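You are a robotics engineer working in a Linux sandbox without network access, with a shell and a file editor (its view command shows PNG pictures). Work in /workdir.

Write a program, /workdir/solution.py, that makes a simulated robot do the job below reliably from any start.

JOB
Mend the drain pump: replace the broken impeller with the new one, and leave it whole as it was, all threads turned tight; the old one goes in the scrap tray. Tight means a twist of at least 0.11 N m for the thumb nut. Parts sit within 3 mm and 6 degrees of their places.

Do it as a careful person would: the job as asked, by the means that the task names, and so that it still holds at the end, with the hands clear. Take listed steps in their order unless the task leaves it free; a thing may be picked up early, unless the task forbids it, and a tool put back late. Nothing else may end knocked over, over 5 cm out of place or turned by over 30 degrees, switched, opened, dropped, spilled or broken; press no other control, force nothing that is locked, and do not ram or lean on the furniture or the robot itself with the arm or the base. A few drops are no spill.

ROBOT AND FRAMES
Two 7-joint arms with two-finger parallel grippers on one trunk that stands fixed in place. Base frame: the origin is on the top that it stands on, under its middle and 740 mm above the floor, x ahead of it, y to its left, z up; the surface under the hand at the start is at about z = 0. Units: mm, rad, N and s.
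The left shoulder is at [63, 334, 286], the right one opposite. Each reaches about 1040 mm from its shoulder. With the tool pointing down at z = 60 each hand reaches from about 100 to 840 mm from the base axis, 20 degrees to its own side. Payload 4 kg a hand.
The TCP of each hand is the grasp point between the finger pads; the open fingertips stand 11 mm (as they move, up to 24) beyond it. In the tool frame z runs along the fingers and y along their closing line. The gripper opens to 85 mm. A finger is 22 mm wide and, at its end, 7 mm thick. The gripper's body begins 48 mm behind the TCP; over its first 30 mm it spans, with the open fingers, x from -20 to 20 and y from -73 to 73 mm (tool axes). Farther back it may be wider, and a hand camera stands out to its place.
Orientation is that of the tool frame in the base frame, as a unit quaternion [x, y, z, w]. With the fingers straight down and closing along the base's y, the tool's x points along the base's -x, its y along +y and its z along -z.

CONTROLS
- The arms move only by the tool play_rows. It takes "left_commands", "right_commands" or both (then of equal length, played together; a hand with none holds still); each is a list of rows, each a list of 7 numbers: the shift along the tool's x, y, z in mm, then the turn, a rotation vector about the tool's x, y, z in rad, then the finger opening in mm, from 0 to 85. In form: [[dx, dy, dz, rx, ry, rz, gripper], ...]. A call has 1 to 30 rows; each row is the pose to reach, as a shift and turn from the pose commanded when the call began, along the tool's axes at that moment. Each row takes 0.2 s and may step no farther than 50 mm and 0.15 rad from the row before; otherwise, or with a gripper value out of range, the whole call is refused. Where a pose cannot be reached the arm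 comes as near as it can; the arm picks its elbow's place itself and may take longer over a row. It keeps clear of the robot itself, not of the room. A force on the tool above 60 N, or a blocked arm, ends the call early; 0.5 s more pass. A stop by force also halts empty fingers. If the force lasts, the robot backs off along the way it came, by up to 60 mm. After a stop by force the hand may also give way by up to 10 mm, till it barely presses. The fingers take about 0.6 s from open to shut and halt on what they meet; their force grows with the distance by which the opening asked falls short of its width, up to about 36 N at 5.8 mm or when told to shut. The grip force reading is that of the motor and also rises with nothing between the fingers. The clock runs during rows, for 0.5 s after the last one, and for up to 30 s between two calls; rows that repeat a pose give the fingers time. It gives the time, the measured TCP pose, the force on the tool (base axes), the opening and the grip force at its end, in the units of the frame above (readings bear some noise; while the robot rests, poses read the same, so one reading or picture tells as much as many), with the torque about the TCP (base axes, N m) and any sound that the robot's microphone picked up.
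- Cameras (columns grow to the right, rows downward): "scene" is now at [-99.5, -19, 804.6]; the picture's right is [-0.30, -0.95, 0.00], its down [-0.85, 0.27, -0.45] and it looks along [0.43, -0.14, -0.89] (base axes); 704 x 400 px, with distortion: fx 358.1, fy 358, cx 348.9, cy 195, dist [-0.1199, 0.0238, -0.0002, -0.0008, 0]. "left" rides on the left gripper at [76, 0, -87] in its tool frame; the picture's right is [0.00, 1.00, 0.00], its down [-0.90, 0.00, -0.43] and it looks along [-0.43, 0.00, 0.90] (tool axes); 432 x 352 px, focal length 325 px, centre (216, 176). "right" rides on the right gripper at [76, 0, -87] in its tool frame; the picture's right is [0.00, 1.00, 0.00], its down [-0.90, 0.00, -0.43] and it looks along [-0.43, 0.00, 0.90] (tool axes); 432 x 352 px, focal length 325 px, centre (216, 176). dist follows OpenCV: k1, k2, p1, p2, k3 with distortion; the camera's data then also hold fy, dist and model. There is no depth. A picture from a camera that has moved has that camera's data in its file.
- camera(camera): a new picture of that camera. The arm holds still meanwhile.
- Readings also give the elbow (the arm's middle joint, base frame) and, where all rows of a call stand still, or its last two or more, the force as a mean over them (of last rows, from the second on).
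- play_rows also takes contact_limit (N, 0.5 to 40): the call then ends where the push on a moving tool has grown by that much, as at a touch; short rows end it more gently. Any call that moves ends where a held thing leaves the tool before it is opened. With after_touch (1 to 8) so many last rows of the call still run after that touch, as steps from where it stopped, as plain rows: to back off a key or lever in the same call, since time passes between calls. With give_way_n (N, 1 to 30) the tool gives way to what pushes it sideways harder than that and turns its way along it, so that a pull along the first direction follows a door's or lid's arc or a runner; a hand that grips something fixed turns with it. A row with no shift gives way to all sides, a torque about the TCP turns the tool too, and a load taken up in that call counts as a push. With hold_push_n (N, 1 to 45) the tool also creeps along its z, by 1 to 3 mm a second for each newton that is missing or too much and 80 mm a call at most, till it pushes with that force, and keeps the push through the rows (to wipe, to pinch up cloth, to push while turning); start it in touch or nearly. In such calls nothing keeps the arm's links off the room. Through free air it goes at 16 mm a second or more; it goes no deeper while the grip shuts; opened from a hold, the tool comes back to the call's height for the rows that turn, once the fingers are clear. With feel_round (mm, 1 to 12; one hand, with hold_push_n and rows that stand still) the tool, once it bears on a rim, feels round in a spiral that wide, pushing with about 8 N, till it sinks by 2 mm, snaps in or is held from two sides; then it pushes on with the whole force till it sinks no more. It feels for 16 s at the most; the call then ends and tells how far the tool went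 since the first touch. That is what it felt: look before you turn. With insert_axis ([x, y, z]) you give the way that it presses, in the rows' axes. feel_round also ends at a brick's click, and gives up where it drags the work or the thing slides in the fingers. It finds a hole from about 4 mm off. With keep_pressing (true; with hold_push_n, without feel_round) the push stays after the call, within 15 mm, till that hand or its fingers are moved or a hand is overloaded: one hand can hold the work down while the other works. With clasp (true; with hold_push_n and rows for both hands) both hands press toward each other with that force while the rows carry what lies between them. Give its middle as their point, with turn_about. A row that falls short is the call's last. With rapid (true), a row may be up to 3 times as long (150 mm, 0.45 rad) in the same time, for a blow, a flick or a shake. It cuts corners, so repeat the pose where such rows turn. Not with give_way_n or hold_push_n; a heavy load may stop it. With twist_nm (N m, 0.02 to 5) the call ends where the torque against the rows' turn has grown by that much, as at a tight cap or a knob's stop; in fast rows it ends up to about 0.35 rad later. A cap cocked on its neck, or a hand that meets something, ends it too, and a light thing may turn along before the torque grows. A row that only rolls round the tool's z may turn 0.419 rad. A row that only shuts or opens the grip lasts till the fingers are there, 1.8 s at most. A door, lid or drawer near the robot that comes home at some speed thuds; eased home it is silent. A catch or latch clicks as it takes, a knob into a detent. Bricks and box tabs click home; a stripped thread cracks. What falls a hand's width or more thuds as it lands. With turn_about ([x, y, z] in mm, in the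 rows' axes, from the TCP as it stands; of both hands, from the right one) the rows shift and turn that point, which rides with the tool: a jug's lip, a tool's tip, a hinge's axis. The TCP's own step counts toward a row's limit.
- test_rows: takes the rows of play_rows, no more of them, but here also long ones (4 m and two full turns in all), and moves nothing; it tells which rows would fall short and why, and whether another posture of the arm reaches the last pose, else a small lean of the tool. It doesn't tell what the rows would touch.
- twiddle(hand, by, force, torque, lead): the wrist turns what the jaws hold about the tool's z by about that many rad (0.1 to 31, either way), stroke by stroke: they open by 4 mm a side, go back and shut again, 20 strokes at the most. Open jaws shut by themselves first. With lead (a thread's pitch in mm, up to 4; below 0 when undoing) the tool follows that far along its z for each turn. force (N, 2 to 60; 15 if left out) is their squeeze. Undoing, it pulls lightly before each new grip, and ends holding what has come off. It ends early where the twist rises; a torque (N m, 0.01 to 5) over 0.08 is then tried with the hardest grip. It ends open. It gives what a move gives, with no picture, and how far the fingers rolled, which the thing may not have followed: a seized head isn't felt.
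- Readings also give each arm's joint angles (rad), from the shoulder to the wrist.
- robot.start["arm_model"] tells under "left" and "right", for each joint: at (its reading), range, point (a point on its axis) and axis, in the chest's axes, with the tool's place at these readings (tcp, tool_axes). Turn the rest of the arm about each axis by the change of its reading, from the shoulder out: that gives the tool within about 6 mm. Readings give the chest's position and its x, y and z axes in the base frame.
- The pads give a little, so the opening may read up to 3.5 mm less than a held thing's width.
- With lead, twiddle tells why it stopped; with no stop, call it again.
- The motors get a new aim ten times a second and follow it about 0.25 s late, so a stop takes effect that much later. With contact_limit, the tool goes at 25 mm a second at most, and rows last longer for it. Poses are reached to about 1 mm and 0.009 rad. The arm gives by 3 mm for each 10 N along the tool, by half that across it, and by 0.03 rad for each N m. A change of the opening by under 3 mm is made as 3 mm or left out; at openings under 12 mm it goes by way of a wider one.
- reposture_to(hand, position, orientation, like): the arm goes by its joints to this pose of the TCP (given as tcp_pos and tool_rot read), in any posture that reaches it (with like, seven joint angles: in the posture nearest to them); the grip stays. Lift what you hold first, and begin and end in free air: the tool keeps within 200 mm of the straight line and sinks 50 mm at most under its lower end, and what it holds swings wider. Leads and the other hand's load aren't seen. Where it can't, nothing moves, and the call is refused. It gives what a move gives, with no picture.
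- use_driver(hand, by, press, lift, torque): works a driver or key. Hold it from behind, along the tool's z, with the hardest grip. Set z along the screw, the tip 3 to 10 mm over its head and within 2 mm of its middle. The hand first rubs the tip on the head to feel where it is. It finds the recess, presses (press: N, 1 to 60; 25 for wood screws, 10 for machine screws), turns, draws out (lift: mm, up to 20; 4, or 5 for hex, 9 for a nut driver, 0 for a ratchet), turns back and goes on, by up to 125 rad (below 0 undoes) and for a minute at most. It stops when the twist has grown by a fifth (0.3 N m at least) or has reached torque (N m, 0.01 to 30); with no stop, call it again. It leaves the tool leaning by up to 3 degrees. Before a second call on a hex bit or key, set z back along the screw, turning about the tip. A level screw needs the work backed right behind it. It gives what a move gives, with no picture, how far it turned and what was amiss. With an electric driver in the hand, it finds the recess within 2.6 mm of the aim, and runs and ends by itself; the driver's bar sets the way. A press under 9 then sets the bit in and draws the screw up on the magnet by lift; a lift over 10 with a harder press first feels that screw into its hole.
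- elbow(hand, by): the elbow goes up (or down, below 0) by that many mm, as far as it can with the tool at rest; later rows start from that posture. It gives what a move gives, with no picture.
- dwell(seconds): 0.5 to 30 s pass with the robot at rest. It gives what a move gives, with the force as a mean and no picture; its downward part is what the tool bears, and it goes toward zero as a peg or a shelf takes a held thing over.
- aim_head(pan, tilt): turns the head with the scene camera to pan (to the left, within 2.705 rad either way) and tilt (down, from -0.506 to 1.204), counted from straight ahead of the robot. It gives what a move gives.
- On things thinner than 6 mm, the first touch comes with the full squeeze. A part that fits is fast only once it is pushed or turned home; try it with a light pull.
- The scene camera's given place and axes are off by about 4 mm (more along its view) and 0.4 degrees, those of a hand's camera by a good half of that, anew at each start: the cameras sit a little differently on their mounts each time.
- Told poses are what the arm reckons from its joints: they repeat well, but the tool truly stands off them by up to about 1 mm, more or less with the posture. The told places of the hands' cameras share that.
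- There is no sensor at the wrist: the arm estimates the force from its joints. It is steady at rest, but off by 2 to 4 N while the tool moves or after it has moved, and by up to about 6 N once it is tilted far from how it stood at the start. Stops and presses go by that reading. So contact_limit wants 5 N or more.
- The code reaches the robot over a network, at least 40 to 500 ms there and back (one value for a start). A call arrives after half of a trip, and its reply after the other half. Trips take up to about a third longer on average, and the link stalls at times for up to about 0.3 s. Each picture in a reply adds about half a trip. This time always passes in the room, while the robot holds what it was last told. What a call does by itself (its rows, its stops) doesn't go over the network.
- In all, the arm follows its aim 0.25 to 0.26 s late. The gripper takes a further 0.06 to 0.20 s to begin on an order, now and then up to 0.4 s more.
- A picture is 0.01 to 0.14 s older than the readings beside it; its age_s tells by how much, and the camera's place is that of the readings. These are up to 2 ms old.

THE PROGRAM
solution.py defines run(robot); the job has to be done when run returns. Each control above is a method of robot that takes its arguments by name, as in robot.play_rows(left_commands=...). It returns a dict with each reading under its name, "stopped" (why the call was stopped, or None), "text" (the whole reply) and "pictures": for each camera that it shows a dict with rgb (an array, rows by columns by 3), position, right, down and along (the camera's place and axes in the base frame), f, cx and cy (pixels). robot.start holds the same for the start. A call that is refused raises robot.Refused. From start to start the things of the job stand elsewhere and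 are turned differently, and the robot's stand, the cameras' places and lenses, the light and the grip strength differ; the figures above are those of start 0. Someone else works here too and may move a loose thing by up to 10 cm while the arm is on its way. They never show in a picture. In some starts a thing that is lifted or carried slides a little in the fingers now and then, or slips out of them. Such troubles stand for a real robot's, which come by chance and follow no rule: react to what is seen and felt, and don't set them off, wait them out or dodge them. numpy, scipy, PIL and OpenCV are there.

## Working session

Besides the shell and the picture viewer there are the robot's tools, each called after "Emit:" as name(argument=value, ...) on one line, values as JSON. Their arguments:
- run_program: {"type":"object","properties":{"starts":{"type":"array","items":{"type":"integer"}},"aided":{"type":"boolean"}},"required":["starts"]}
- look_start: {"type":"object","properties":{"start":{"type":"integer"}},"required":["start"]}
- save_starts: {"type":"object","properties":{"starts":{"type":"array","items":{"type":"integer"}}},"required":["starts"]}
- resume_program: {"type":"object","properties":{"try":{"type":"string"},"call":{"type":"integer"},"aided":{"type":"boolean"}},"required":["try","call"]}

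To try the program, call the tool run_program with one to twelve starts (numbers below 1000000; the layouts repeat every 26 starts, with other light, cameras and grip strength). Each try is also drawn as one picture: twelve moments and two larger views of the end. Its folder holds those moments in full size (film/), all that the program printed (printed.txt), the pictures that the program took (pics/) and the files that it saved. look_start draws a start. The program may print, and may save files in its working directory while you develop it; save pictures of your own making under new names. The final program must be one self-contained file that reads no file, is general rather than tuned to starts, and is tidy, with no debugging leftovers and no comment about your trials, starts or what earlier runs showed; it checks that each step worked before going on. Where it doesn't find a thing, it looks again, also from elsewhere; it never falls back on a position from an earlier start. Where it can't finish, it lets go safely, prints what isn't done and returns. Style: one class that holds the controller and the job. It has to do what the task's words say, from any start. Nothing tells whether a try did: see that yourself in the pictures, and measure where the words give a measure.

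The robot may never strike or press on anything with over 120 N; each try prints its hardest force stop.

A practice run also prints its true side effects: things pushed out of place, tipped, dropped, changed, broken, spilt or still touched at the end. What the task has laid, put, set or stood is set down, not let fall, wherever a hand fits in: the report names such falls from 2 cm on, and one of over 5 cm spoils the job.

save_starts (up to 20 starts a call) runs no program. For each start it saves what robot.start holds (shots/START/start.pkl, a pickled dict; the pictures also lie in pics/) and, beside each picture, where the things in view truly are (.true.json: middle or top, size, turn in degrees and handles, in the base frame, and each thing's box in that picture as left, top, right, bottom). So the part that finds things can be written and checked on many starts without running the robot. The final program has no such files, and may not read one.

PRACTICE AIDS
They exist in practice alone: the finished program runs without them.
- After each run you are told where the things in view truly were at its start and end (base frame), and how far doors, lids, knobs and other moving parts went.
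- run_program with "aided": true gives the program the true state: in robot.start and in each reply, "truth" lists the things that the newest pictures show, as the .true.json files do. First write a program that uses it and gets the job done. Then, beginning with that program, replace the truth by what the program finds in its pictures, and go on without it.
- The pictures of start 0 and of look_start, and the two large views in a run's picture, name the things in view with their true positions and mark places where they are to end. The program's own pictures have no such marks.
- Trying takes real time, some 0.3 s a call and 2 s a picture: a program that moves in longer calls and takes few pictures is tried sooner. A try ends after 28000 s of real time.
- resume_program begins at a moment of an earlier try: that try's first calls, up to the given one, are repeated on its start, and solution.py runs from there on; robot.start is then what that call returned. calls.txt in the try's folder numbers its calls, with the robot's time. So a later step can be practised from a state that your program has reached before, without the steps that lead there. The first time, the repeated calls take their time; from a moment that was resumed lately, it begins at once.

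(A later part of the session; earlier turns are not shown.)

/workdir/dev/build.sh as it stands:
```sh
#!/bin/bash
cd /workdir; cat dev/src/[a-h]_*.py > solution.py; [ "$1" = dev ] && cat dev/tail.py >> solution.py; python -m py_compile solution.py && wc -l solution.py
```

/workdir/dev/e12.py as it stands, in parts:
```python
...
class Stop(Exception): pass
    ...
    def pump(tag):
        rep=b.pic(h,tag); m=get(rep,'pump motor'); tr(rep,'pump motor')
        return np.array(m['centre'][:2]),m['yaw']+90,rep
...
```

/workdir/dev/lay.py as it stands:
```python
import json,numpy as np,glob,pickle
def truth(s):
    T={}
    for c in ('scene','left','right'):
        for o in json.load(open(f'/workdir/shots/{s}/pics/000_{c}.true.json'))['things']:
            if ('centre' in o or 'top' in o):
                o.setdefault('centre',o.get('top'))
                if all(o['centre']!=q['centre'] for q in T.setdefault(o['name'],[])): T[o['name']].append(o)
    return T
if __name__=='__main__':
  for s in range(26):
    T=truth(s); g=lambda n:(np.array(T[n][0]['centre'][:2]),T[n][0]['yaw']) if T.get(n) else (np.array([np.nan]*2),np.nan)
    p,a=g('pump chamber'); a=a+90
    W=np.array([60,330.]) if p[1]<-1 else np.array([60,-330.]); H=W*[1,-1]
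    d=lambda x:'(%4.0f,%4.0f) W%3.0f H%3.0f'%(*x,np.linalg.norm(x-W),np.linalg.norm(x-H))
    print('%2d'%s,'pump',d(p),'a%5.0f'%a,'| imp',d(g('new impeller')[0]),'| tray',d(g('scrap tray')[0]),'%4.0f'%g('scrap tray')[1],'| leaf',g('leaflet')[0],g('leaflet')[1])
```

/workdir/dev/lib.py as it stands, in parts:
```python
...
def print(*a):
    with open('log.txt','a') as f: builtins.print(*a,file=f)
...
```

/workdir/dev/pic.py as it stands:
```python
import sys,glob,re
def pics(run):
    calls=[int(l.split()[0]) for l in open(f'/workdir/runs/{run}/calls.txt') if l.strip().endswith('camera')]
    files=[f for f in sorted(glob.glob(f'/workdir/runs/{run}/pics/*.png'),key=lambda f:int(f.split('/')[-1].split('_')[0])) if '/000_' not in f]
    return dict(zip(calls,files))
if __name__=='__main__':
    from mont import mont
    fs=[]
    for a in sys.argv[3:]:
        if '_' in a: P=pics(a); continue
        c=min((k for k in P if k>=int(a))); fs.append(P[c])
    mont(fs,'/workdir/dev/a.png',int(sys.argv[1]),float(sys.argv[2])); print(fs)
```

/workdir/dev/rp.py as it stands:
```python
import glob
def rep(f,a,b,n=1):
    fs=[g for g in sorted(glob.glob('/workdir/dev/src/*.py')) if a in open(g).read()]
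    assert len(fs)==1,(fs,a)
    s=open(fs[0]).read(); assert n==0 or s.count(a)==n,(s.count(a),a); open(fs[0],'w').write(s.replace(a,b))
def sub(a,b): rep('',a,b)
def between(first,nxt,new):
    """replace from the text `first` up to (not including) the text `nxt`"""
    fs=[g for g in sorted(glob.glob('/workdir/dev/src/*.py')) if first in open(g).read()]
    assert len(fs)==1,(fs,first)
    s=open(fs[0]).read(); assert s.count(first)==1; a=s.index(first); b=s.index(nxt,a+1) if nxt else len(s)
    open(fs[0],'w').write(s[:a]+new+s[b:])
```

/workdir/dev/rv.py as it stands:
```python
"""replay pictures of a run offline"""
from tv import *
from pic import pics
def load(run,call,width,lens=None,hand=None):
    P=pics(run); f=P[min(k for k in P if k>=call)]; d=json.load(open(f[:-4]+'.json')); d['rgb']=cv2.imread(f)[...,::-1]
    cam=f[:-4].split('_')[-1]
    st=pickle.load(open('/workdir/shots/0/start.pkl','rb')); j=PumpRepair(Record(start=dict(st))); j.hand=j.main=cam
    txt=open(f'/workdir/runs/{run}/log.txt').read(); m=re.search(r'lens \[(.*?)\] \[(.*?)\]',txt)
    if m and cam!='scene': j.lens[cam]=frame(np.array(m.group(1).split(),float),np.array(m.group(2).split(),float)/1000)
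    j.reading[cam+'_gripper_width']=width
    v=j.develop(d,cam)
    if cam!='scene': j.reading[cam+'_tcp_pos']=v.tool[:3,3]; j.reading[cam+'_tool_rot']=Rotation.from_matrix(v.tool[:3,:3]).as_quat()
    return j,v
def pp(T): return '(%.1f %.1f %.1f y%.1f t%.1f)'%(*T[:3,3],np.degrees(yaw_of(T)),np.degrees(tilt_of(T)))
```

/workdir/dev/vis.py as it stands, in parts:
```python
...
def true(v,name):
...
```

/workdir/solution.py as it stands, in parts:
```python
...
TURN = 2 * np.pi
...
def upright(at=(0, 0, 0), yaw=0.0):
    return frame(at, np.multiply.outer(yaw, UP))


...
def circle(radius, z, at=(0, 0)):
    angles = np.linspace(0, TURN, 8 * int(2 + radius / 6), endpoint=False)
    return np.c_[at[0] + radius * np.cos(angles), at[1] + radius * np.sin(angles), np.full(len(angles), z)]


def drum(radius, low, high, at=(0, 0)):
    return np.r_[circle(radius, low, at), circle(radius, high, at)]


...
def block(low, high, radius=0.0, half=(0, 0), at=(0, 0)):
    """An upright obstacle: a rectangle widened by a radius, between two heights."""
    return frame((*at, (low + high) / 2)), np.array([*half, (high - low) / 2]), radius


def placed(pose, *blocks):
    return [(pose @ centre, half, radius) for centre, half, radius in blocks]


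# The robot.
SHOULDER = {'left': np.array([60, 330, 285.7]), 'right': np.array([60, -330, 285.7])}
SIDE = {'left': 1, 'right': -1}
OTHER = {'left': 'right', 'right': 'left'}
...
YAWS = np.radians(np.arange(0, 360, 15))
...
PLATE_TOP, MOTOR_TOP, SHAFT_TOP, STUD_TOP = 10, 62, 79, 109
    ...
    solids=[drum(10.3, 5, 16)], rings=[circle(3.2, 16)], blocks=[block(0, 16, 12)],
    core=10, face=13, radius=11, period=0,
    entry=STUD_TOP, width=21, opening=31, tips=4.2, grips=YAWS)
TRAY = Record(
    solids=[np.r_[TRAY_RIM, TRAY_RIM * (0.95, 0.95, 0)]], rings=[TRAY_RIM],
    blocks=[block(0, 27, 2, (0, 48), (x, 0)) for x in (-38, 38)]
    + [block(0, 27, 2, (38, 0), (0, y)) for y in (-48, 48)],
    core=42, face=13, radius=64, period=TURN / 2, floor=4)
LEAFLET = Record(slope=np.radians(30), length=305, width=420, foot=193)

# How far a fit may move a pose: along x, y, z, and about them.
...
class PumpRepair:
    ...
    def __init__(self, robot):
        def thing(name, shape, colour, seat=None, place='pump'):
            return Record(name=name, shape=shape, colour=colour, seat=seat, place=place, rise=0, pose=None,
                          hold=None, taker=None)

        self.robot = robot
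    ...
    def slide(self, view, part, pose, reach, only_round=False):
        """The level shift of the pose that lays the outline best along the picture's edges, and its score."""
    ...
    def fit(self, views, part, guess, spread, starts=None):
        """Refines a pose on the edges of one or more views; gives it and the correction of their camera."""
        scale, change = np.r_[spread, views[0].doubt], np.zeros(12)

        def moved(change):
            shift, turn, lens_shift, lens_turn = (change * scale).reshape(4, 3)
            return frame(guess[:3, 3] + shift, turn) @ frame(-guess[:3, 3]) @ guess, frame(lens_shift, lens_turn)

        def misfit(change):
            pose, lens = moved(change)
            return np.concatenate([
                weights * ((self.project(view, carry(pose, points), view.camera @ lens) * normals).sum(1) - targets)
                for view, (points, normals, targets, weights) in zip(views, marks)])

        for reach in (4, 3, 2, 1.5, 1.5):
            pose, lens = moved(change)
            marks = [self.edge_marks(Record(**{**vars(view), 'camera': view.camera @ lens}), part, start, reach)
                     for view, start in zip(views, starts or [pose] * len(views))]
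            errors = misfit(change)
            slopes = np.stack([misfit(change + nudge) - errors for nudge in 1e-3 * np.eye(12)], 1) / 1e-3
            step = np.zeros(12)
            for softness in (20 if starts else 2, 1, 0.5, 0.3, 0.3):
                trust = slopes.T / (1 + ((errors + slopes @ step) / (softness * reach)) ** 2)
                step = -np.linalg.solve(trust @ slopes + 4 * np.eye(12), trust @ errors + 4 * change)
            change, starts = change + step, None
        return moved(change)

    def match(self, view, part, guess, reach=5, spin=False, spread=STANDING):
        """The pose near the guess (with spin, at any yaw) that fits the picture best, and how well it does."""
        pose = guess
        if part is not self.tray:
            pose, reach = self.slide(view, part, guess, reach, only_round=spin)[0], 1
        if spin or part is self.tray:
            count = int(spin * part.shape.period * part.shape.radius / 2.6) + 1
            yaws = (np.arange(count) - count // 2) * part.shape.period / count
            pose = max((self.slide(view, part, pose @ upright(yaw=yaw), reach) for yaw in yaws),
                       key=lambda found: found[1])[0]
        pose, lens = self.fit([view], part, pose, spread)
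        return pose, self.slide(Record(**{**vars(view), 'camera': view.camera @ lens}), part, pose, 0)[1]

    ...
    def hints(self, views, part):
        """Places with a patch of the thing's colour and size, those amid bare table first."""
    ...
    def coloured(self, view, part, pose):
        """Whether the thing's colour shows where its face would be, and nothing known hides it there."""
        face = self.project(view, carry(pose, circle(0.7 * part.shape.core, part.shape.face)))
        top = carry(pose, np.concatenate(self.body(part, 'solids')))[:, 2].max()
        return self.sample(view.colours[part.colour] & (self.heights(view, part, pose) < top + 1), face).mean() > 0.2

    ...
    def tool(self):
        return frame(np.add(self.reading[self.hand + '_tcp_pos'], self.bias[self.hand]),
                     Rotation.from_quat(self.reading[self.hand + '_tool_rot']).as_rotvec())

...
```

```bash
cd /workdir; ls runs/032_start1298/pics/*right.png | xargs -n1 basename | tr '\n' ' '; awk '$2>600 && $2<760 && $4=="camera"{printf "%s(%s) ", $1,$2}' runs/032_start1298/calls.txt; cd dev; C=$(awk '$2>640 && $2<745 && $4=="camera"{printf "%s ", $1}' ../runs/032_start1298/calls.txt); python pic.py 4 0.75 032_start1298 $C; cat x4.py; cat mock.py | head -150
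```

```text
000_right.png 030_right.png 034_right.png 039_right.png 044_right.png 047_right.png 057_right.png 071_right.png 084_right.png 091_right.png 094_right.png 099_right.png 104_right.png 114_right.png 125_right.png 136_right.png 147_right.png 153_right.png 156_right.png 161_right.png 166_right.png 174_right.png 184_right.png 194_right.png 204_right.png 214_right.png 224_right.png 227_right.png 232_right.png 237_right.png 242_right.png 246_right.png 252_right.png 256_right.png 260_right.png 265_right.png 277_right.png 281_right.png 284_right.png 290_right.png 294_right.png 297_right.png 303_right.png 305_right.png 311_right.png 314_right.png 321_right.png 323_right.png 327_right.png 330_right.png 337_right.png 339_right.png 343_right.png 346_right.png 352_right.png 354_right.png 362_right.png 372_right.png 382_right.png 391_right.png 400_right.png 403_right.png 409_right.png 411_right.png 420_right.png 429_right.png 439_right.png 447_right.png 451_right.png 457_right.png 459_right.png 468_right.png 478_right.png 489_right.png 492_right.png 510_right.png 525_right.png 538_right.png 549_right.png 210(605.7) 214(613.6) 218(620.1) 223(629.6) 234(656.1) 238(660.7) 241(665.9) 246(676.2) 250(683.3) 253(687.9) 259(696.5) 261(700.2) 266(707.9) 269(711.2) 276(721.2) 278(723.6) 282(731.4) 285(734.9) 291(744.4) 293(746.7) 297(753.7) 300(756.9) ['/workdir/runs/032_start1298/pics/277_right.png', '/workdir/runs/032_start1298/pics/281_right.png', '/workdir/runs/032_start1298/pics/284_right.png', '/workdir/runs/032_start1298/pics/290_right.png', '/workdir/runs/032_start1298/pics/294_right.png', '/workdir/runs/032_start1298/pics/297_right.png', '/workdir/runs/032_start1298/pics/303_right.png', '/workdir/runs/032_start1298/pics/305_right.png', '/workdir/runs/032_start1298/pics/311_right.png',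 '/workdir/runs/032_start1298/pics/314_right.png', '/workdir/runs/032_start1298/pics/321_right.png', '/workdir/runs/032_start1298/pics/323_right.png', '/workdir/runs/032_start1298/pics/327_right.png', '/workdir/runs/032_start1298/pics/330_right.png', '/workdir/runs/032_start1298/pics/337_right.png']


def experiment(job):
    import os
    rng = np.random.default_rng(int.from_bytes(os.urandom(4), 'big'))
    job.get_ready(); job.make_room(); nut = job.nuts[0]
    job.transfer(nut, 'table'); G = job.grasps(NUT, False); res = []
    for k in range(5):
        try:
            while not job.held: job.pick(nut)
            while True:
                r, a = rng.uniform(38, 85), rng.uniform(0, TURN)
                P = job.grounded(nut, job.pump.pose @ upright((r * np.cos(a), r * np.sin(a), 0)))
                if job.distances(P[:3, 3] + 11 * UP, job.obstacles(job.main)) < 10.5 or 57 < r < 73: continue
                held, job.held = job.held, None
                ok = (np.minimum(job.room(job.main, P @ G, 31), job.room(job.main, drawn_back(P @ G, 55), 31)) > 2).any()
                job.held = held
                if ok and job.go_over(upright(P[:3, 3] * (1, 1, 0) + 172 * UP, YAWS) @ DOWN, 0, 31) is not None: break
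            say('DROP', k, 'r %.0f a %.0f' % (r, np.degrees(a)), pp(P))
            job.held = None; job.send([[0, 0, 0, 0, 0, 0, 30]] * 6); job.held = nut
            job.recover(); z = nut.pose[2, 3] if nut.pose is not None else -1
            job.transfer(nut, 'table')
            if apart(nut.pose, job.pump.pose) < 100: 
                for _ in range(8):
                    if not job.held: job.pick(nut)
                if not job.held: raise RuntimeError('not picked')
                job.transfer(nut, 'table')
            res.append('z%.0f ok' % z); say('RECOVERED', k)
        except InterruptedError:
            job.recover()
        except RuntimeError as e:
            res.append('r %.0f a %.0f z %.0f: %s' % (r, np.degrees(a), P[2, 3], e)); break
    print(res)
"""offline stand-in for the robot: kinematics, crude contact, flat rendering"""
from tv import *
import lay, lib, traceback
class Refused(Exception): pass
COL=dict(pump=(70,68,72),tray=(190,50,45),old=(150,100,45),new=(225,222,210),chamber=(140,135,140),cover=(215,205,185),nut=(40,80,160))
class Mock:
    Refused=Refused
    def __init__(m,s,seed=0,mover=None,slip=None):
        m.rng=np.random.default_rng(seed+s); st=pickle.load(open(f'/workdir/shots/{s}/start.pkl','rb')); T=lay.truth(s)
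        m.w=PumpRepair(Record(start=st)); w=m.w; m.st=st
        g=lambda n:tpose(T[n][0])
        w.pump.pose=g('pump chamber'); w.pump.pose[2,3]=0; w.new.pose=g('new impeller'); w.tray.pose=g('scrap tray'); w.tray.pose[2,3]=0; w.new.pose[2,3]=0
        L=g('leaflet') if 'leaflet' in T else upright((-195,190*np.sign(w.pump.pose[1,3]),0),np.pi)
        m.leaf=L@frame((-96,0,0)); m.leaf[2,3]=0
        c,h,r=block(0,305,1,(0,210)); m.true_fix=[(m.leaf@pitched(LEAFLET.slope)@c,h,r)]
        for at in (1485,0),(0,1930):
            c,h,r=block(0,1500,0,(1000,1000),at); m.true_fix.append((w.pump.pose@c,h,r))
        w.fixtures=m.true_fix
        m.T={h:frame(st[h+'_tcp_pos'],Rotation.from_quat(st[h+'_tool_rot']).as_rotvec()) for h in SIDE}
        m.q={h:np.array(st[h+'_joint angles']) for h in SIDE}; m.g={h:85. for h in SIDE}; m.head=st['head pan, tilt']; m.t=0; m.held={h:None for h in SIDE}
        for p in w.things:
            if p.place=='pump': p.pose=w.pump.pose@p.seat; p.place='table'; p.on=True
            else: p.on=False
            p.thread=6.5 if p.shape is NUT else 0
        m.lens={h:frame(m.rng.normal(0,[1,1,2.5]),m.rng.normal(0,.003,3)) for h in SIDE}
        m.mover=mover; m.slip=slip; m.minroom=99; m.where=None; m.calls=0; m.pics=0; m.notes=[]; m.grasps=0; m.lean=0
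        m.start=dict(m.read(),pictures=dict(scene=m.render('scene')))
    def note(m,*a): m.notes.append('%.0f '%m.t+' '.join(map(str,a)))
    def read(m,stopped=None):
        m.calls+=1; r=dict(time=m.t,stopped=stopped,text='',pictures={}); r['head pan, tilt']=list(m.head)
        for h in SIDE:
            r[h+'_tcp_pos']=list(m.T[h][:3,3]); r[h+'_tool_rot']=list(Rotation.from_matrix(m.T[h][:3,:3]).as_quat()); r[h+'_joint angles']=list(m.q[h]); r[h+'_gripper_width']=m.g[h]; r[h+'_elbow']=list(m.w.elbows(h,m.T[h][None])[0,:3,3]); r[h+'_force']=[0,0,0]; r[h+'_moment']=[0,0,0]
        return r
    def render(m,cam):
        w=m.w
        if cam=='scene':
            told=upright((-100,-19,805),m.head[0])@pitched(np.pi/2+m.head[1])@upright(yaw=-np.pi/2); C=told@frame(m.rng.normal(0,2,3),m.rng.normal(0,.004,3)); f,W,H=358,704,400
        else: told=m.T[cam]@CAMERA; C=told@m.lens[cam]; f,W,H=325,432,352
        k=2; im=np.zeros((H*k,W*k,3),np.uint8); im[:]=(150,105,60); ctr=np.array([W/2,H/2])
        def px(P):
            l=(P-C[:3,3])@C[:3,:3]
            if (l[:,2]<20).any():
                a,b=l[l[:,2]>=20],l[l[:,2]<20]
                if not len(a): return None
                t=(a[:,None,2]-20)/(a[:,None,2]-b[None,:,2]); l=np.r_[a,(a[:,None]+t[...,None]*(b[None]-a[:,None])).reshape(-1,3)]
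            return ((f*l[:,:2]/l[:,2:]+ctr)*k-.5).clip(-30000,30000)
        def fill(P,c):
            u=px(P)
            if u is not None: cv2.fillConvexPoly(im,cv2.convexHull(np.round(u*16).astype(np.int32)),tuple(float(x) for x in np.clip(c,0,255)),cv2.LINE_8,4)
        fill(carry(w.pump.pose,np.array([(x,y,0.) for x in(-245,480) for y in(-620,620)])),(160,175,120))
        items=[(5,carry(m.leaf,bar(0,193,420,0,2)),(215,205,185),0),(100,carry(m.leaf@pitched(LEAFLET.slope),bar(0,1,420,0,305)),(235,230,215),0)]
        for p in w.things:
            key='nut' if p.shape is NUT else [n for n in COL if n!='nut' and getattr(w,n) is p][0]; c=np.array(COL[key],float)
            for i,sd in enumerate(p.shape.solids):
                P=carry(p.pose,sd); cc=np.array((200,200,205.)) if key=='pump' and i==0 else np.array((170,160,150.)) if key=='pump' and i>1 else c
                items.append((P[:,2].max()*(key!='tray')+1e-3,P,cc*(.8-.07*(i%3)),0))
                if key!='tray': items.append((P[:,2].max()+.01,P[sd[:,2]>sd[:,2].max()-.01],cc*(1-.1*(i%2)),0))
            for i,rg in enumerate(sorted(p.shape.rings,key=lambda r:-np.ptp(r[:,0]))):
                P=carry(p.pose,rg); small=np.ptp(rg[:,0])<25 and len(rg)>8 and abs(np.ptp(rg[:,0])-13.8)>1
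                items.append((P[:,2].max()*(key!='tray')+.02+.001*i,P,c*(.45 if small else 1.1),0))
        for h in SIDE: items.append((300,drum(47,0,340,SHOULDER[h][:2]),(225,222,220),0))
        items.append((150,drum(50,0,150),(70,72,95),0))
        if cam in SIDE: items+=[(900,carry(m.T[cam],s*(0.9,1,1)+(0,np.sign(s[0,1])*1.5,-1.5)),(35,33,30),0) for s in w.fingers(m.g[cam])]
        for z,P,c,_ in sorted(items,key=lambda i:i[0]): fill(P,c)
        im=cv2.resize(im,(W,H),interpolation=cv2.INTER_AREA); m.pics+=1; m.lastim=im
        return dict(rgb=im,position=told[:3,3],right=told[:3,0],down=told[:3,1],along=told[:3,2],f=f,cx=W/2,cy=H/2)
    def camera(m,camera): m.t+=.5; return dict(pictures={camera:m.render(camera)},text='')
    def aim_head(m,pan,tilt): m.head=[pan,tilt]; m.t+=2; return m.read()
    def check(m,h,T):
        w=m.w; w.held=None; th=w.things; w.things=[]; w.fixtures=m.true_fix; r=w.room(h,T[None],m.g[h])[0]
        pts=carry(T,w.balls(m.g[h])[:,:3]); sz=w.balls(m.g[h])[:,3]; best=99
        for c,half,rad in m.true_fix:
            b=abs((pts-c[:3,3])@c[:3,:3])-half; best=min(best,(norm(b.clip(0),axis=1)-rad-sz).min())
        w.things=th
        if best<m.minroom: m.minroom=best; m.where=(h,T[:3,3].round(),round(m.t))
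    def reach(m,h,T):
        d=norm(drawn_back(T,WRIST)[:3,3]-SHOULDER[h])
        w=m.w; w.held=None; b=w.balls(m.g[h]); pts=carry(T,b[:,:3]); col=min((norm(pts[:,:2]-s[:2],axis=1)-b[:,3]+1000*(pts[:,2]>380)).min() for s in SHOULDER.values())
        return 243<d<734 and col>58
    def reposture_to(m,hand,position,orientation,like):
        m.T[hand]=frame(position,Rotation.from_quat(orientation).as_rotvec()); m.q[hand]=np.array(like); m.t+=2; m.check(hand,m.T[hand]); return m.read()
    def test_rows(m,**kw):
        (k,rows),=kw.items(); h=k.split('_')[0]; assert len(rows)<=30; m.t+=.3
        bad=[i+1 for i,r in enumerate(rows) if not m.reach(h,m.T[h]@frame(r[:3],r[3:6]))]
        return dict(text=f'would fall short: row {bad[0]}' if bad else 'every row is in reach')
    def support(m,p):
        w=m.w; P=p.pose; low=p.shape.radius*np.sin(tilt_of(P))
        if apart(P,w.pump.pose)<75:
            seats=[n.seat for n in w.nuts] if p.shape is NUT else [p.seat]; S=w.pump.pose@min(seats,key=lambda s:apart(P,w.pump.pose@s))
            e=apart(P,S)+(50*abs((yaw_of(P)-yaw_of(S)+np.pi)%TURN-np.pi) if p.shape.period==TURN else 0)
            if e<1.5 or P[2,3]<p.shape.entry-1: return (102-min(p.thread,6) if p.shape is NUT else S[2,3]),S
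            return p.shape.entry,None
        return (4 if apart(P,w.tray.pose)<30 else 0)+low,None
    def play_rows(m,contact_limit=None,**kw):
        (k,rows),=kw.items(); h=k.split('_')[0]; w=m.w
        if not 1<=len(rows)<=30: raise Refused('rows')
        prev=np.zeros(6)
        for r in rows:
            d=np.array(r[:6])-prev; prev=np.array(r[:6])
            if norm(d[:3])>50 or norm(d[3:])>(.419 if norm(d[3:5])<1e-6 else .15) or not 0<=r[6]<=85: raise Refused(f'step {d}')
        T0=m.T[h]; noise=frame(m.rng.normal(0,.3,3)*(norm(rows[-1][:2])>1e-9)); stopped=None; prev=np.zeros(6)
        for r in rows:
            T=noise@T0@frame(r[:3],r[3:6]); roll=r[5]-prev[5]; m.t+=max(.2,abs(roll)/1.15,norm(np.array(r[:3])-prev[:3])/25 if contact_limit else 0); prev=np.array(r[:6])
            if not m.reach(h,T): m.note('out of reach',h,T[:3,3]); continue
            m.T[h]=T; m.check(h,T); p=m.held[h]
            if p is w.cover and p.on and all(n.thread>0 for n in w.nuts):
                D=T@p.hold@inv(p.pose); D=w.standing(D@w.pump.pose)@inv(w.pump.pose)
                for o in w.things:
                    if o.on or o is w.pump: o.pose=D@o.pose
            elif p is not None:
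                if p.shape is NUT and p.on and abs(roll)>.01 and norm(r[:2])<1e-9:
                    p.thread=float(np.clip(p.thread+roll/TURN,0,6.5)); p.pose[2,3]=102-min(p.thread,6); p.hold=inv(T)@p.pose
                elif p.shape is NUT and p.thread>0 and (T@p.hold)[2,3]>p.pose[2,3]+2: stopped='force'; m.note('pulled threaded nut',p.thread); break
                else:
                    p.pose=T@p.hold; z,S=m.support(p); p.on=S is not None and p.pose[2,3]<p.shape.entry
                    if p.pose[2,3]<z-.01:
                        m.T[h]=raised(T,z-p.pose[2,3]); p.pose=m.T[h]@p.hold; p.on=S is not None
                        if contact_limit: stopped='the force on the tool changed by as much as was asked'; break
                    if m.slip is not None and m.slip==m.grasps and apart(p.pose,w.pump.pose)>130 and p.pose[2,3]>40:
                        m.slip=None; m.note('SLIP',p.name); p.pose=w.standing(p.pose); m.held[h]=None; m.g[h]=0; stopped='the held thing left the tool'; break
            if r[6]>m.g[h]+1 and p is not None:
                m.held[h]=None; z,S=m.support(p)
                if p.pose[2,3]-z>3: m.note('fall',p.name,p.pose[2,3]-z)
                p.pose=upright((*(p.pose if S is None else S)[:2,3],z-p.shape.radius*np.sin(tilt_of(p.pose))*(S is None)),yaw_of(S if S is not None and p.shape.period==TURN else p.pose))
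            if m.held[h] is None:
                if abs(r[6]-m.g[h])>3: m.t+=.6
                was=m.g[h]; m.g[h]=r[6]
                if r[6]<was-1:
                    for p in w.things[2:]:
                        hold=inv(T)@p.pose; gp=hold@frame(p.shape.tips*UP+6*UP); tip=np.interp(p.shape.width,*FINGERTIP)-6
                        if r[6]<p.shape.width<was+1 and abs(gp[0,3])<8 and abs(gp[1,3])<(was-p.shape.width)/2+.5 and abs(gp[2,3]-tip)<9:
                            if not(p.shape is NUT and p.on): hold[1,3]=0; m.grasps+=1; m.lean=max(m.lean,np.degrees(tilt_of(T)))
                            p.hold=hold; m.held[h]=p; m.g[h]=p.shape.width; break
            if m.mover is not None and m.held[h] is None:
                p=w.things[m.mover]
                if not p.on and apart(p.pose,T)<30 and T[2,3]<75 and m.g[h]>p.shape.width+3 and r[2]>0:
                    for _ in range(200):
                        a=m.rng.uniform(0,TURN); N=frame((90*np.cos(a),90*np.sin(a),0))@p.pose; l=(inv(w.pump.pose)@N)[:2,3]; lf=(inv(m.leaf)@N)[:2,3]; R=p.shape.radius
                        if all(apart(N,o.pose)>R+o.shape.radius+8 for o in w.things if o is not p) and l[0]>-235+R and abs(l[1])<600-R and l[0]<470-R and min(norm(N[:2,3]-s[:2]) for s in [*SHOULDER.values(),np.zeros(3)])>R+75 and not(-R<lf[0]<193+R and abs(lf[1])<210+R):
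                            p.pose=N; m.note('MOVED',p.name,N[:2,3]); break
                    m.mover=None
        m.t+=.8
        try: m.q[h]=lib.ik(h,m.T[h][:3,3],m.T[h][:3,:3])
        except Exception: pass
        if not np.isfinite(m.q[h]).all(): m.q[h]=np.nan_to_num(m.q[h])
        return m.read(stopped)
    def twiddle(m,hand,by,force,torque,lead):
        p=min(m.w.nuts,key=lambda n:apart(n.pose,m.T[hand])); d=min(by,(6.5-p.thread)*TURN+.1); p.thread=min(6.5,p.thread+d/TURN); p.pose[2,3]=102-min(6,p.thread); m.T[hand]=m.T[hand]@upright(yaw=d); m.g[hand]=31; m.t+=8
        m.q[hand]=lib.ik(hand,m.T[hand][:3,3],m.T[hand][:3,:3])
        return dict(m.read('the twist at the wrist rose to the torque asked for' if d<by else None),**{'fingers rolled':d})
```

View /workdir/dev/a.png

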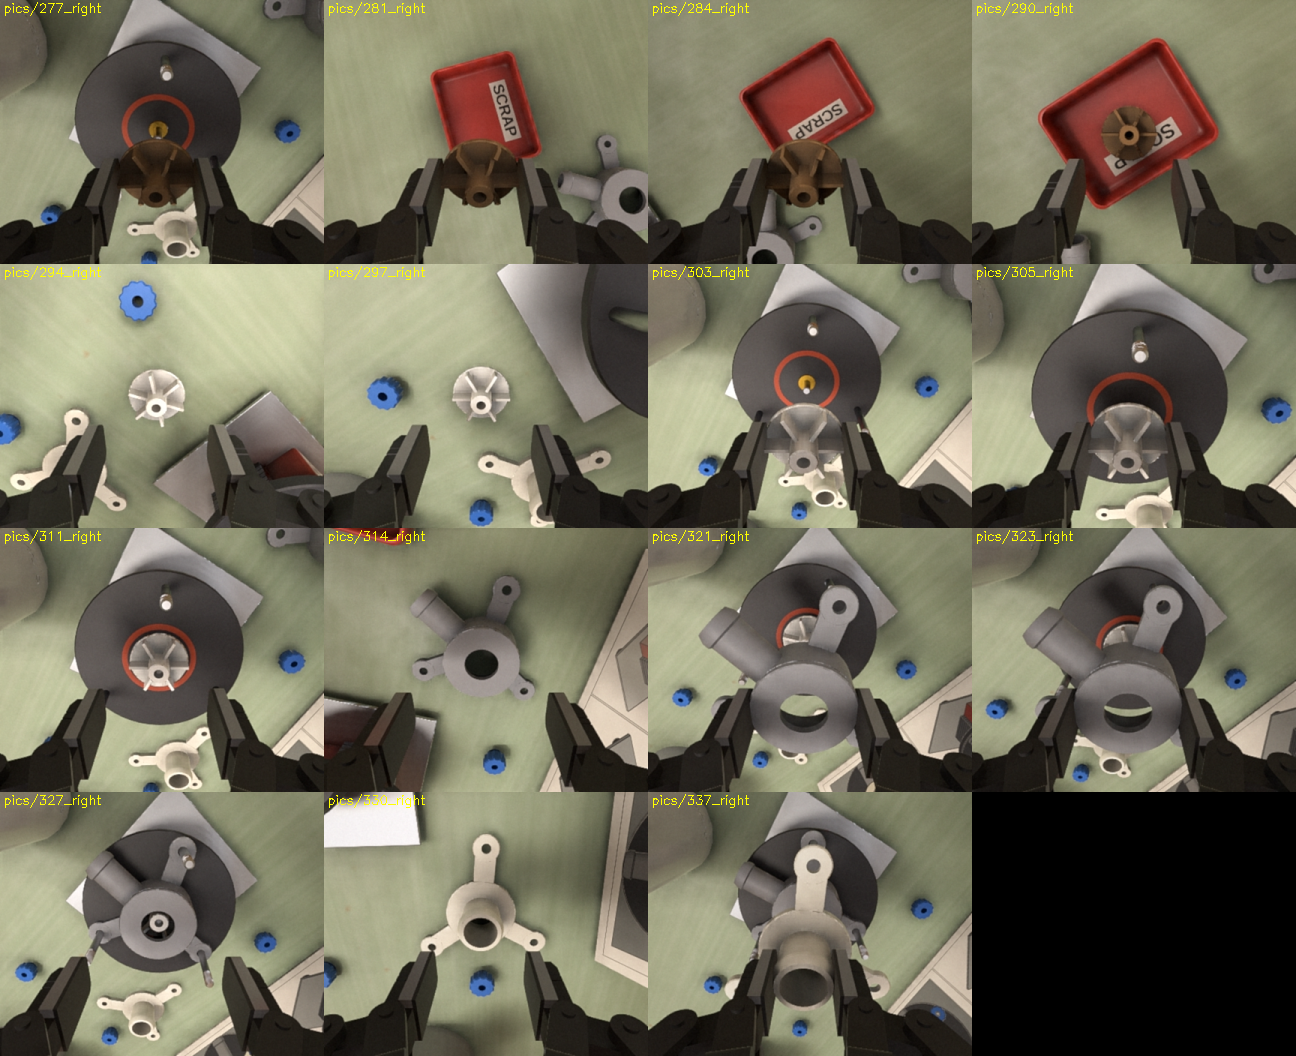

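```bash
cd /workdir; awk '$2>380 && $2<560 && $4=="camera"{printf "%s(%s) ", $1,$2}' runs/032_start1040/calls.txt; echo; awk '$2>780 && $2<865 && $4=="camera"{printf "%s(%s) ", $1,$2}' runs/032_start1040/calls.txt; cd dev; C=$(awk '$2>790 && $2<862 && $4=="camera"{printf "%s ", $1}' ../runs/032_start1040/calls.txt); python pic.py 4 0.6 032_start1040 $C
```

```text
135(394.5) 138(397.2) 142(405.4) 147(414.4) 155(427.6) 164(459.3) 173(490.2) 182(521.2) 191(552.3) 
328(781.6) 330(783.6) 334(788.1) 337(790.3) 340(792.7) 344(801.2) 347(805.4) 349(807.6) 351(809.6) 353(811.6) 355(813.6) 359(817.5) 362(819.6) 365(821.9) 368(823.7) 371(826.2) 374(828.7) 377(833.4) 380(837.6) 383(842.0) 386(845.6) 389(849.3) 396(861.5) ['/workdir/runs/032_start1040/pics/383_left.png', '/workdir/runs/032_start1040/pics/386_left.png', '/workdir/runs/032_start1040/pics/390_left.png', '/workdir/runs/032_start1040/pics/393_left.png', '/workdir/runs/032_start1040/pics/395_scene.png', '/workdir/runs/032_start1040/pics/397_scene.png', '/workdir/runs/032_start1040/pics/399_scene.png', '/workdir/runs/032_start1040/pics/401_scene.png', '/workdir/runs/032_start1040/pics/405_left.png', '/workdir/runs/032_start1040/pics/408_left.png', '/workdir/runs/032_start1040/pics/411_left.png', '/workdir/runs/032_start1040/pics/414_left.png', '/workdir/runs/032_start1040/pics/417_left.png', '/workdir/runs/032_start1040/pics/420_left.png', '/workdir/runs/032_start1040/pics/423_left.png', '/workdir/runs/032_start1040/pics/426_left.png', '/workdir/runs/032_start1040/pics/429_left.png', '/workdir/runs/032_start1040/pics/432_left.png', '/workdir/runs/032_start1040/pics/435_left.png', '/workdir/runs/032_start1040/pics/443_left.png']
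```

View /workdir/dev/a.png

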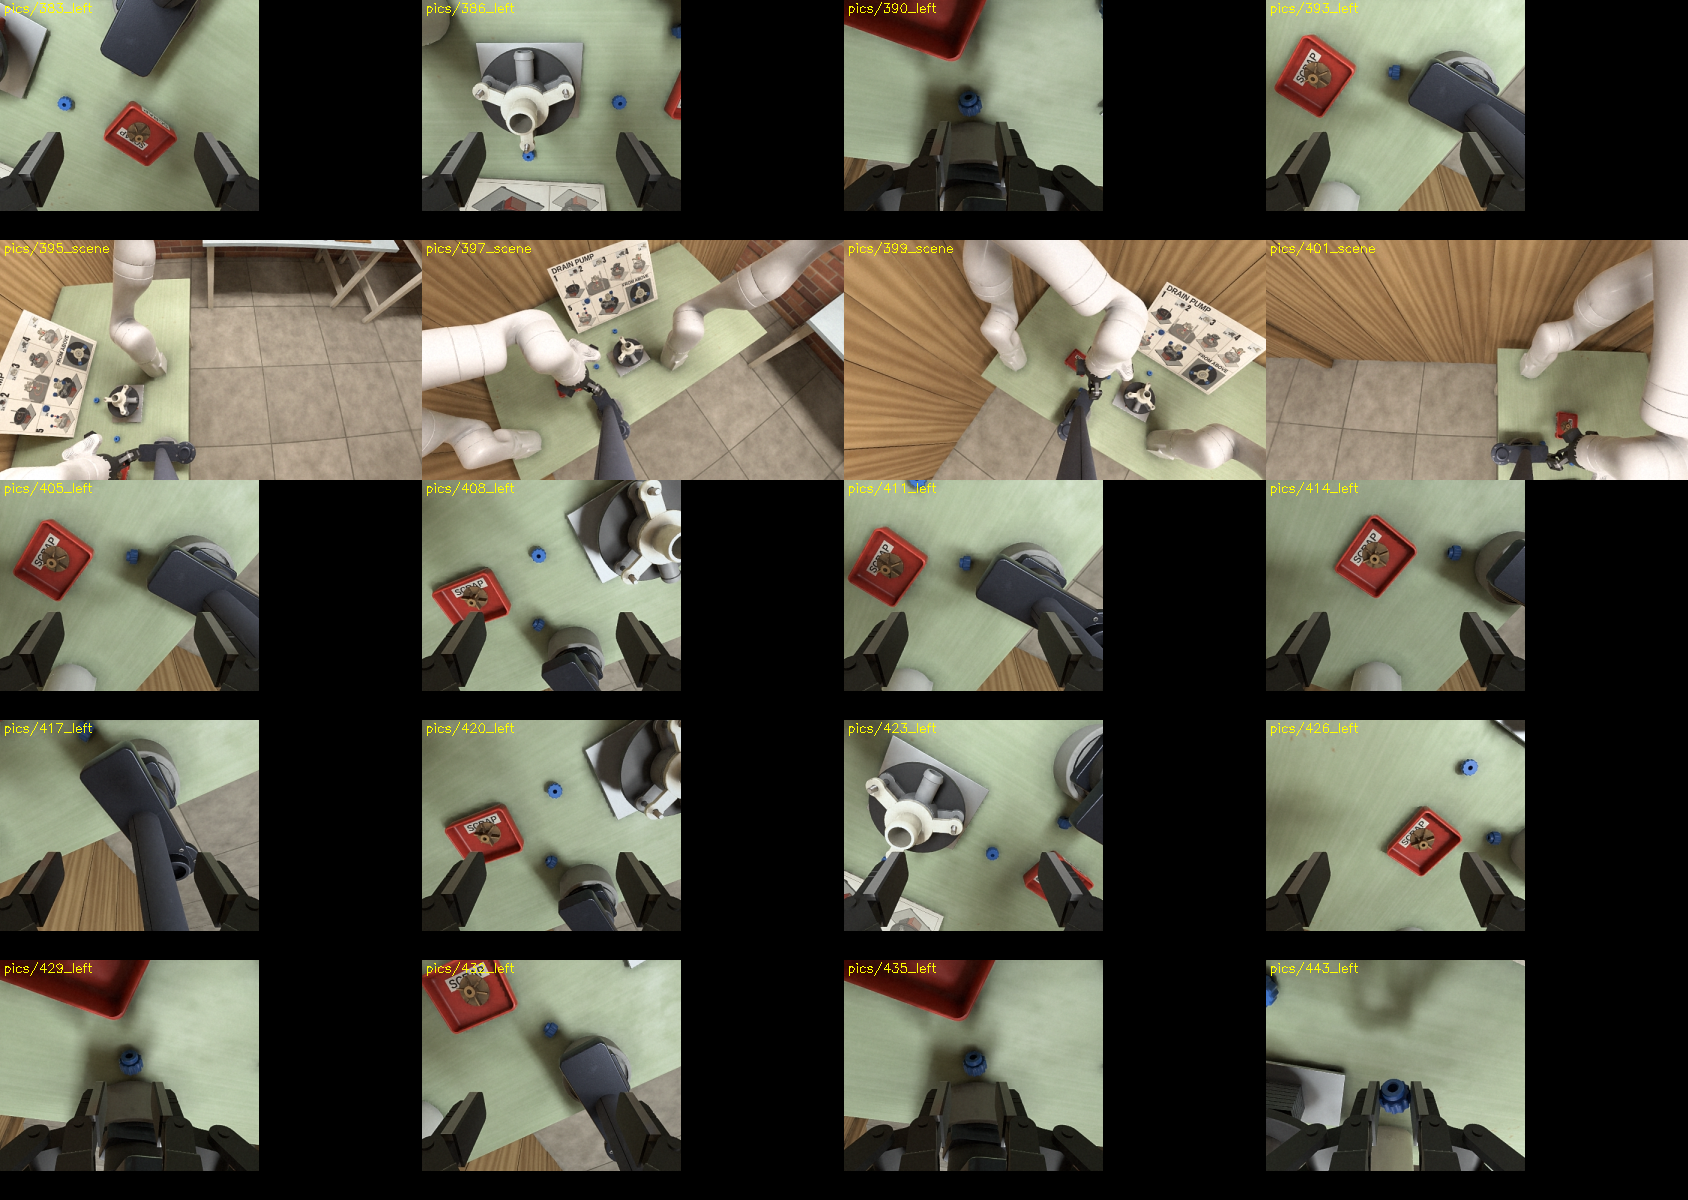

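```bash
cd /workdir/dev; C=$(awk '$2>755 && $2<791 && $4=="camera"{printf "%s ", $1}' ../runs/032_start1040/calls.txt); echo $C; python pic.py 4 0.7 032_start1040 135 138 142 $C; sed -n '318,338p' ../runs/032_start1040/calls.txt | tr '\n' '|'; python - <<'E'
import json
d=json.load(open('/workdir/shots/0/pics/000_scene.true.json'))
for o in (d if isinstance(d,list) else d.get('things',d)):
    if 'nut' in str(o)[:60]: print(o); break
E
```

```text
308 311 322 324 326 328 330 334 337
['/workdir/runs/032_start1040/pics/169_left.png', '/workdir/runs/032_start1040/pics/172_left.png', '/workdir/runs/032_start1040/pics/176_left.png', '/workdir/runs/032_start1040/pics/354_left.png', '/workdir/runs/032_start1040/pics/357_left.png', '/workdir/runs/032_start1040/pics/368_left.png', '/workdir/runs/032_start1040/pics/370_scene.png', '/workdir/runs/032_start1040/pics/372_scene.png', '/workdir/runs/032_start1040/pics/374_scene.png', '/workdir/runs/032_start1040/pics/376_scene.png', '/workdir/runs/032_start1040/pics/380_left.png', '/workdir/runs/032_start1040/pics/383_left.png']
318 769.0 s play_rows|319 769.3 s test_rows|320 772.3 s play_rows|321 775.3 s play_rows|322 775.4 s camera|323 777.5 s aim_head|324 777.6 s camera|325 779.5 s aim_head|326 779.6 s camera|327 781.5 s aim_head|328 781.6 s camera|329 783.5 s aim_head|330 783.6 s camera|331 786.0 s aim_head|332 786.6 s test_rows|333 788.0 s play_rows|334 788.1 s camera|335 788.5 s test_rows|336 790.2 s play_rows|337 790.3 s camera|338 790.8 s test_rows|{'name': 'thumb nut', 'centre': [210.0, -200.0, 104.0], 'size': [21.0, 21.0, 16.0], 'yaw': -90.0, 'tilt': 0, 'foot_top_z': [96.0, 112.0], 'box': [379, 192, 389, 203]}
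```

View /workdir/dev/a.png

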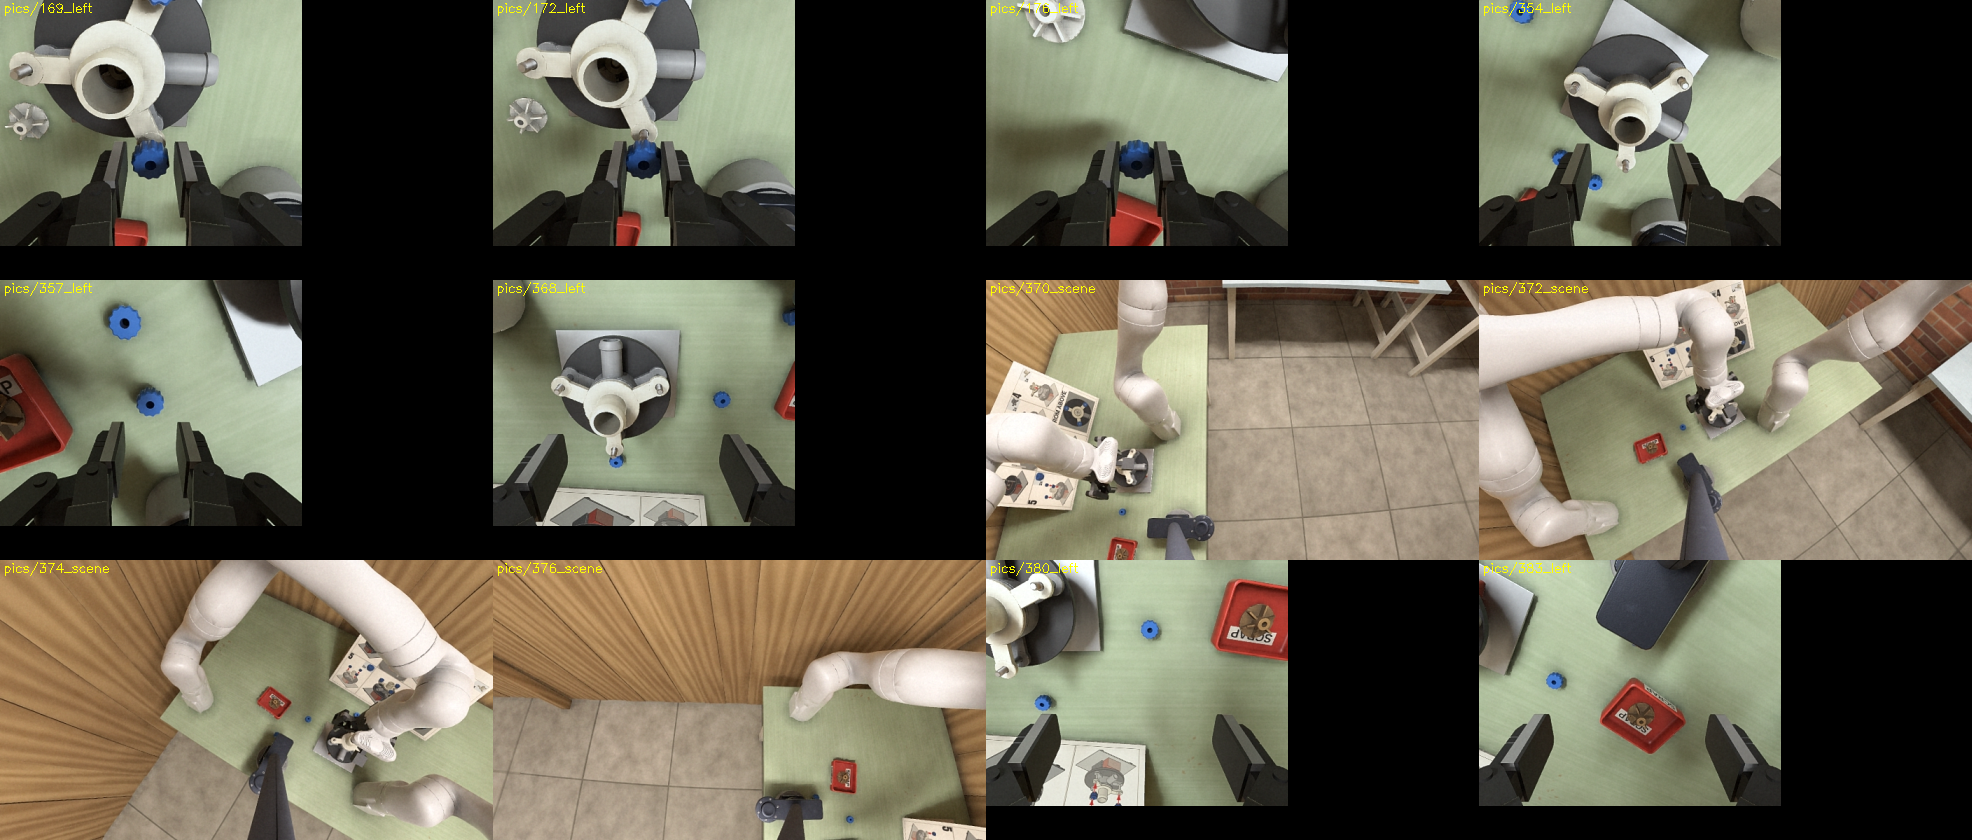

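```bash
cd /workdir/dev; python - <<'E'
from rp import *
# shapes
sub("""    core=10, face=13, radius=11, period=0,
    entry=STUD_TOP, width=21, opening=31, tips=4.2, grips=YAWS)
""","""    core=10, face=13, radius=11, period=0,
    entry=STUD_TOP, width=21, opening=31, tips=4.2, grips=YAWS, middle=10.5)
LYING_NUT = varied(
    NUT, solids=[drum(10.3, -5.5, 5.5, (0, 10.3))[:, [2, 0, 1]], drum(7, 5.5, 10.5, (0, 10.3))[:, [2, 0, 1]]],
    rings=[], blocks=[block(0, 21, 13)], period=TURN, grips=YAWS[::12], righted=NUT)
UPTURNED_NUT = varied(
    NUT, solids=[drum(10.3, 0, 11), drum(7, 11, 16)], rings=[circle(7, 16), circle(3.2, 16)],
    face=8, tips=1, middle=5.5, righted=LYING_NUT)
""")
sub("""def placed(pose, *blocks):
    return [(pose @ centre, half, radius) for centre, half, radius in blocks]
""","""def placed(pose, *blocks):
    return [(pose @ centre, half, radius) for centre, half, radius in blocks]


def varied(record, **changes):
    return Record(**{**vars(record), **changes})
""")
sub("Record(**{**vars(view), 'camera': view.camera @ lens}), part, start, reach)","varied(view, camera=view.camera @ lens), part, start, reach)")
sub("Record(**{**vars(view), 'camera': view.camera @ lens}), part, pose, 0)","varied(view, camera=view.camera @ lens), part, pose, 0)")
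sub("""            return Record(name=name, shape=shape, colour=colour, seat=seat, place=place, rise=0, pose=None,
                          hold=None, taker=None)
""","""            return Record(name=name, shape=shape, colour=colour, seat=seat, place=place, rise=0, pose=None,
                          hold=None, taker=None, tumbled=[LYING_NUT, UPTURNED_NUT] * (shape is NUT))
""")
sub("""        pose = guess
        if part is not self.tray:
            pose, reach = self.slide(view, part, guess, reach, only_round=spin)[0], 1
        if spin or part is self.tray:
            count = int(spin * part.shape.period * part.shape.radius / 2.6) + 1
""","""        pose, score = self.slide(view, part, guess, reach, only_round=spin)
        if spin:
            pose, reach = (pose, 1) if score else (guess, reach)
            count = int(part.shape.period * part.shape.radius / 2.6) + 1
""")
E
cat > t21.py <<'E'
from rv import *
import solution
run='032_start1040'
def tryall(j,v,nut,guess):
    out=[]
    for nm,sh in (('up',NUT),('side',LYING_NUT),('down',UPTURNED_NUT)):
        nut.shape=sh; p,s=j.match(v,nut,guess,11,spin=True); out.append('%s %.2f%s %s'%(nm,s,'' if j.coloured(v,nut,p) else '!',pp(p)[:-6]))
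    nut.shape=NUT
    return ' | '.join(out)
if __name__=='__main__':
  open(f'/workdir/runs/{run}/log.txt','a').close()
  for calls,g in (((344,347,359,362,365,368,374,380,383,386,389),None),((401,404,416,419,422,425,428,431,443,446,449,452,455,458,461),(257,-294,0))):
    for n in calls:
        j,v=load(run,n,31 if n in(344,383,389,401) else 85); j.pump.pose=upright((163,-178,0)); nut=j.nuts[2]; nut.place='table'
        for k,a in enumerate(((300,-190,0),(194,-41,0))): j.nuts[k].place='table'; j.nuts[k].pose=upright(a)
        print(n,'%.0f'%v.tool[2,3],tryall(j,v,nut,upright(g or (85,35,0))) if g else [ (pp(h)) for h in j.hints([v],nut)][:3])
E
head -20 tv.py; ./build.sh >/dev/null; cp ../solution.py /tmp/sol_new.py; cp solution_032.py ../solution.py
```

```text
import sys,time,pickle,json,glob,numpy as np,cv2
sys.path.insert(0,'/workdir/dev')
from mont import mont
np.set_printoptions(suppress=True,precision=2,linewidth=200)
import os
src=''.join(open(f).read() for f in sorted(glob.glob('/workdir/dev/src/[a-h]_*.py')))
exec(compile(src,'sol','exec'))
def tpose(o):
    a=np.radians(o['yaw']+90); c=np.array((o.get('centre') or o['top'])[:2])
    if o['name']=='inlet cover': c=c-14.4*np.array([np.cos(a),np.sin(a)])
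    return upright((*c,o['foot_top_z'][0] if 'foot_top_z' in o else 0),a)
def tr(T,name): return [tpose(o) for o in T if o['name']==name and ('centre' in o or 'top' in o)]
def err(P,Q,period=2*np.pi): 
    period=period or 1e-9
    return np.r_[P[:3,3]-Q[:3,3],np.degrees((yaw_of(P)-yaw_of(Q)+period/2)%period-period/2)]
def draw(j,v,parts,k=2):
    im=cv2.resize(v.image[...,::-1].clip(0,255).astype(np.uint8),None,fx=k,fy=k,interpolation=cv2.INTER_CUBIC)
    for p,T in parts:
        pts,n,t,w=j.edge_marks(v,p,T,2)
        if not len(pts): continue
```

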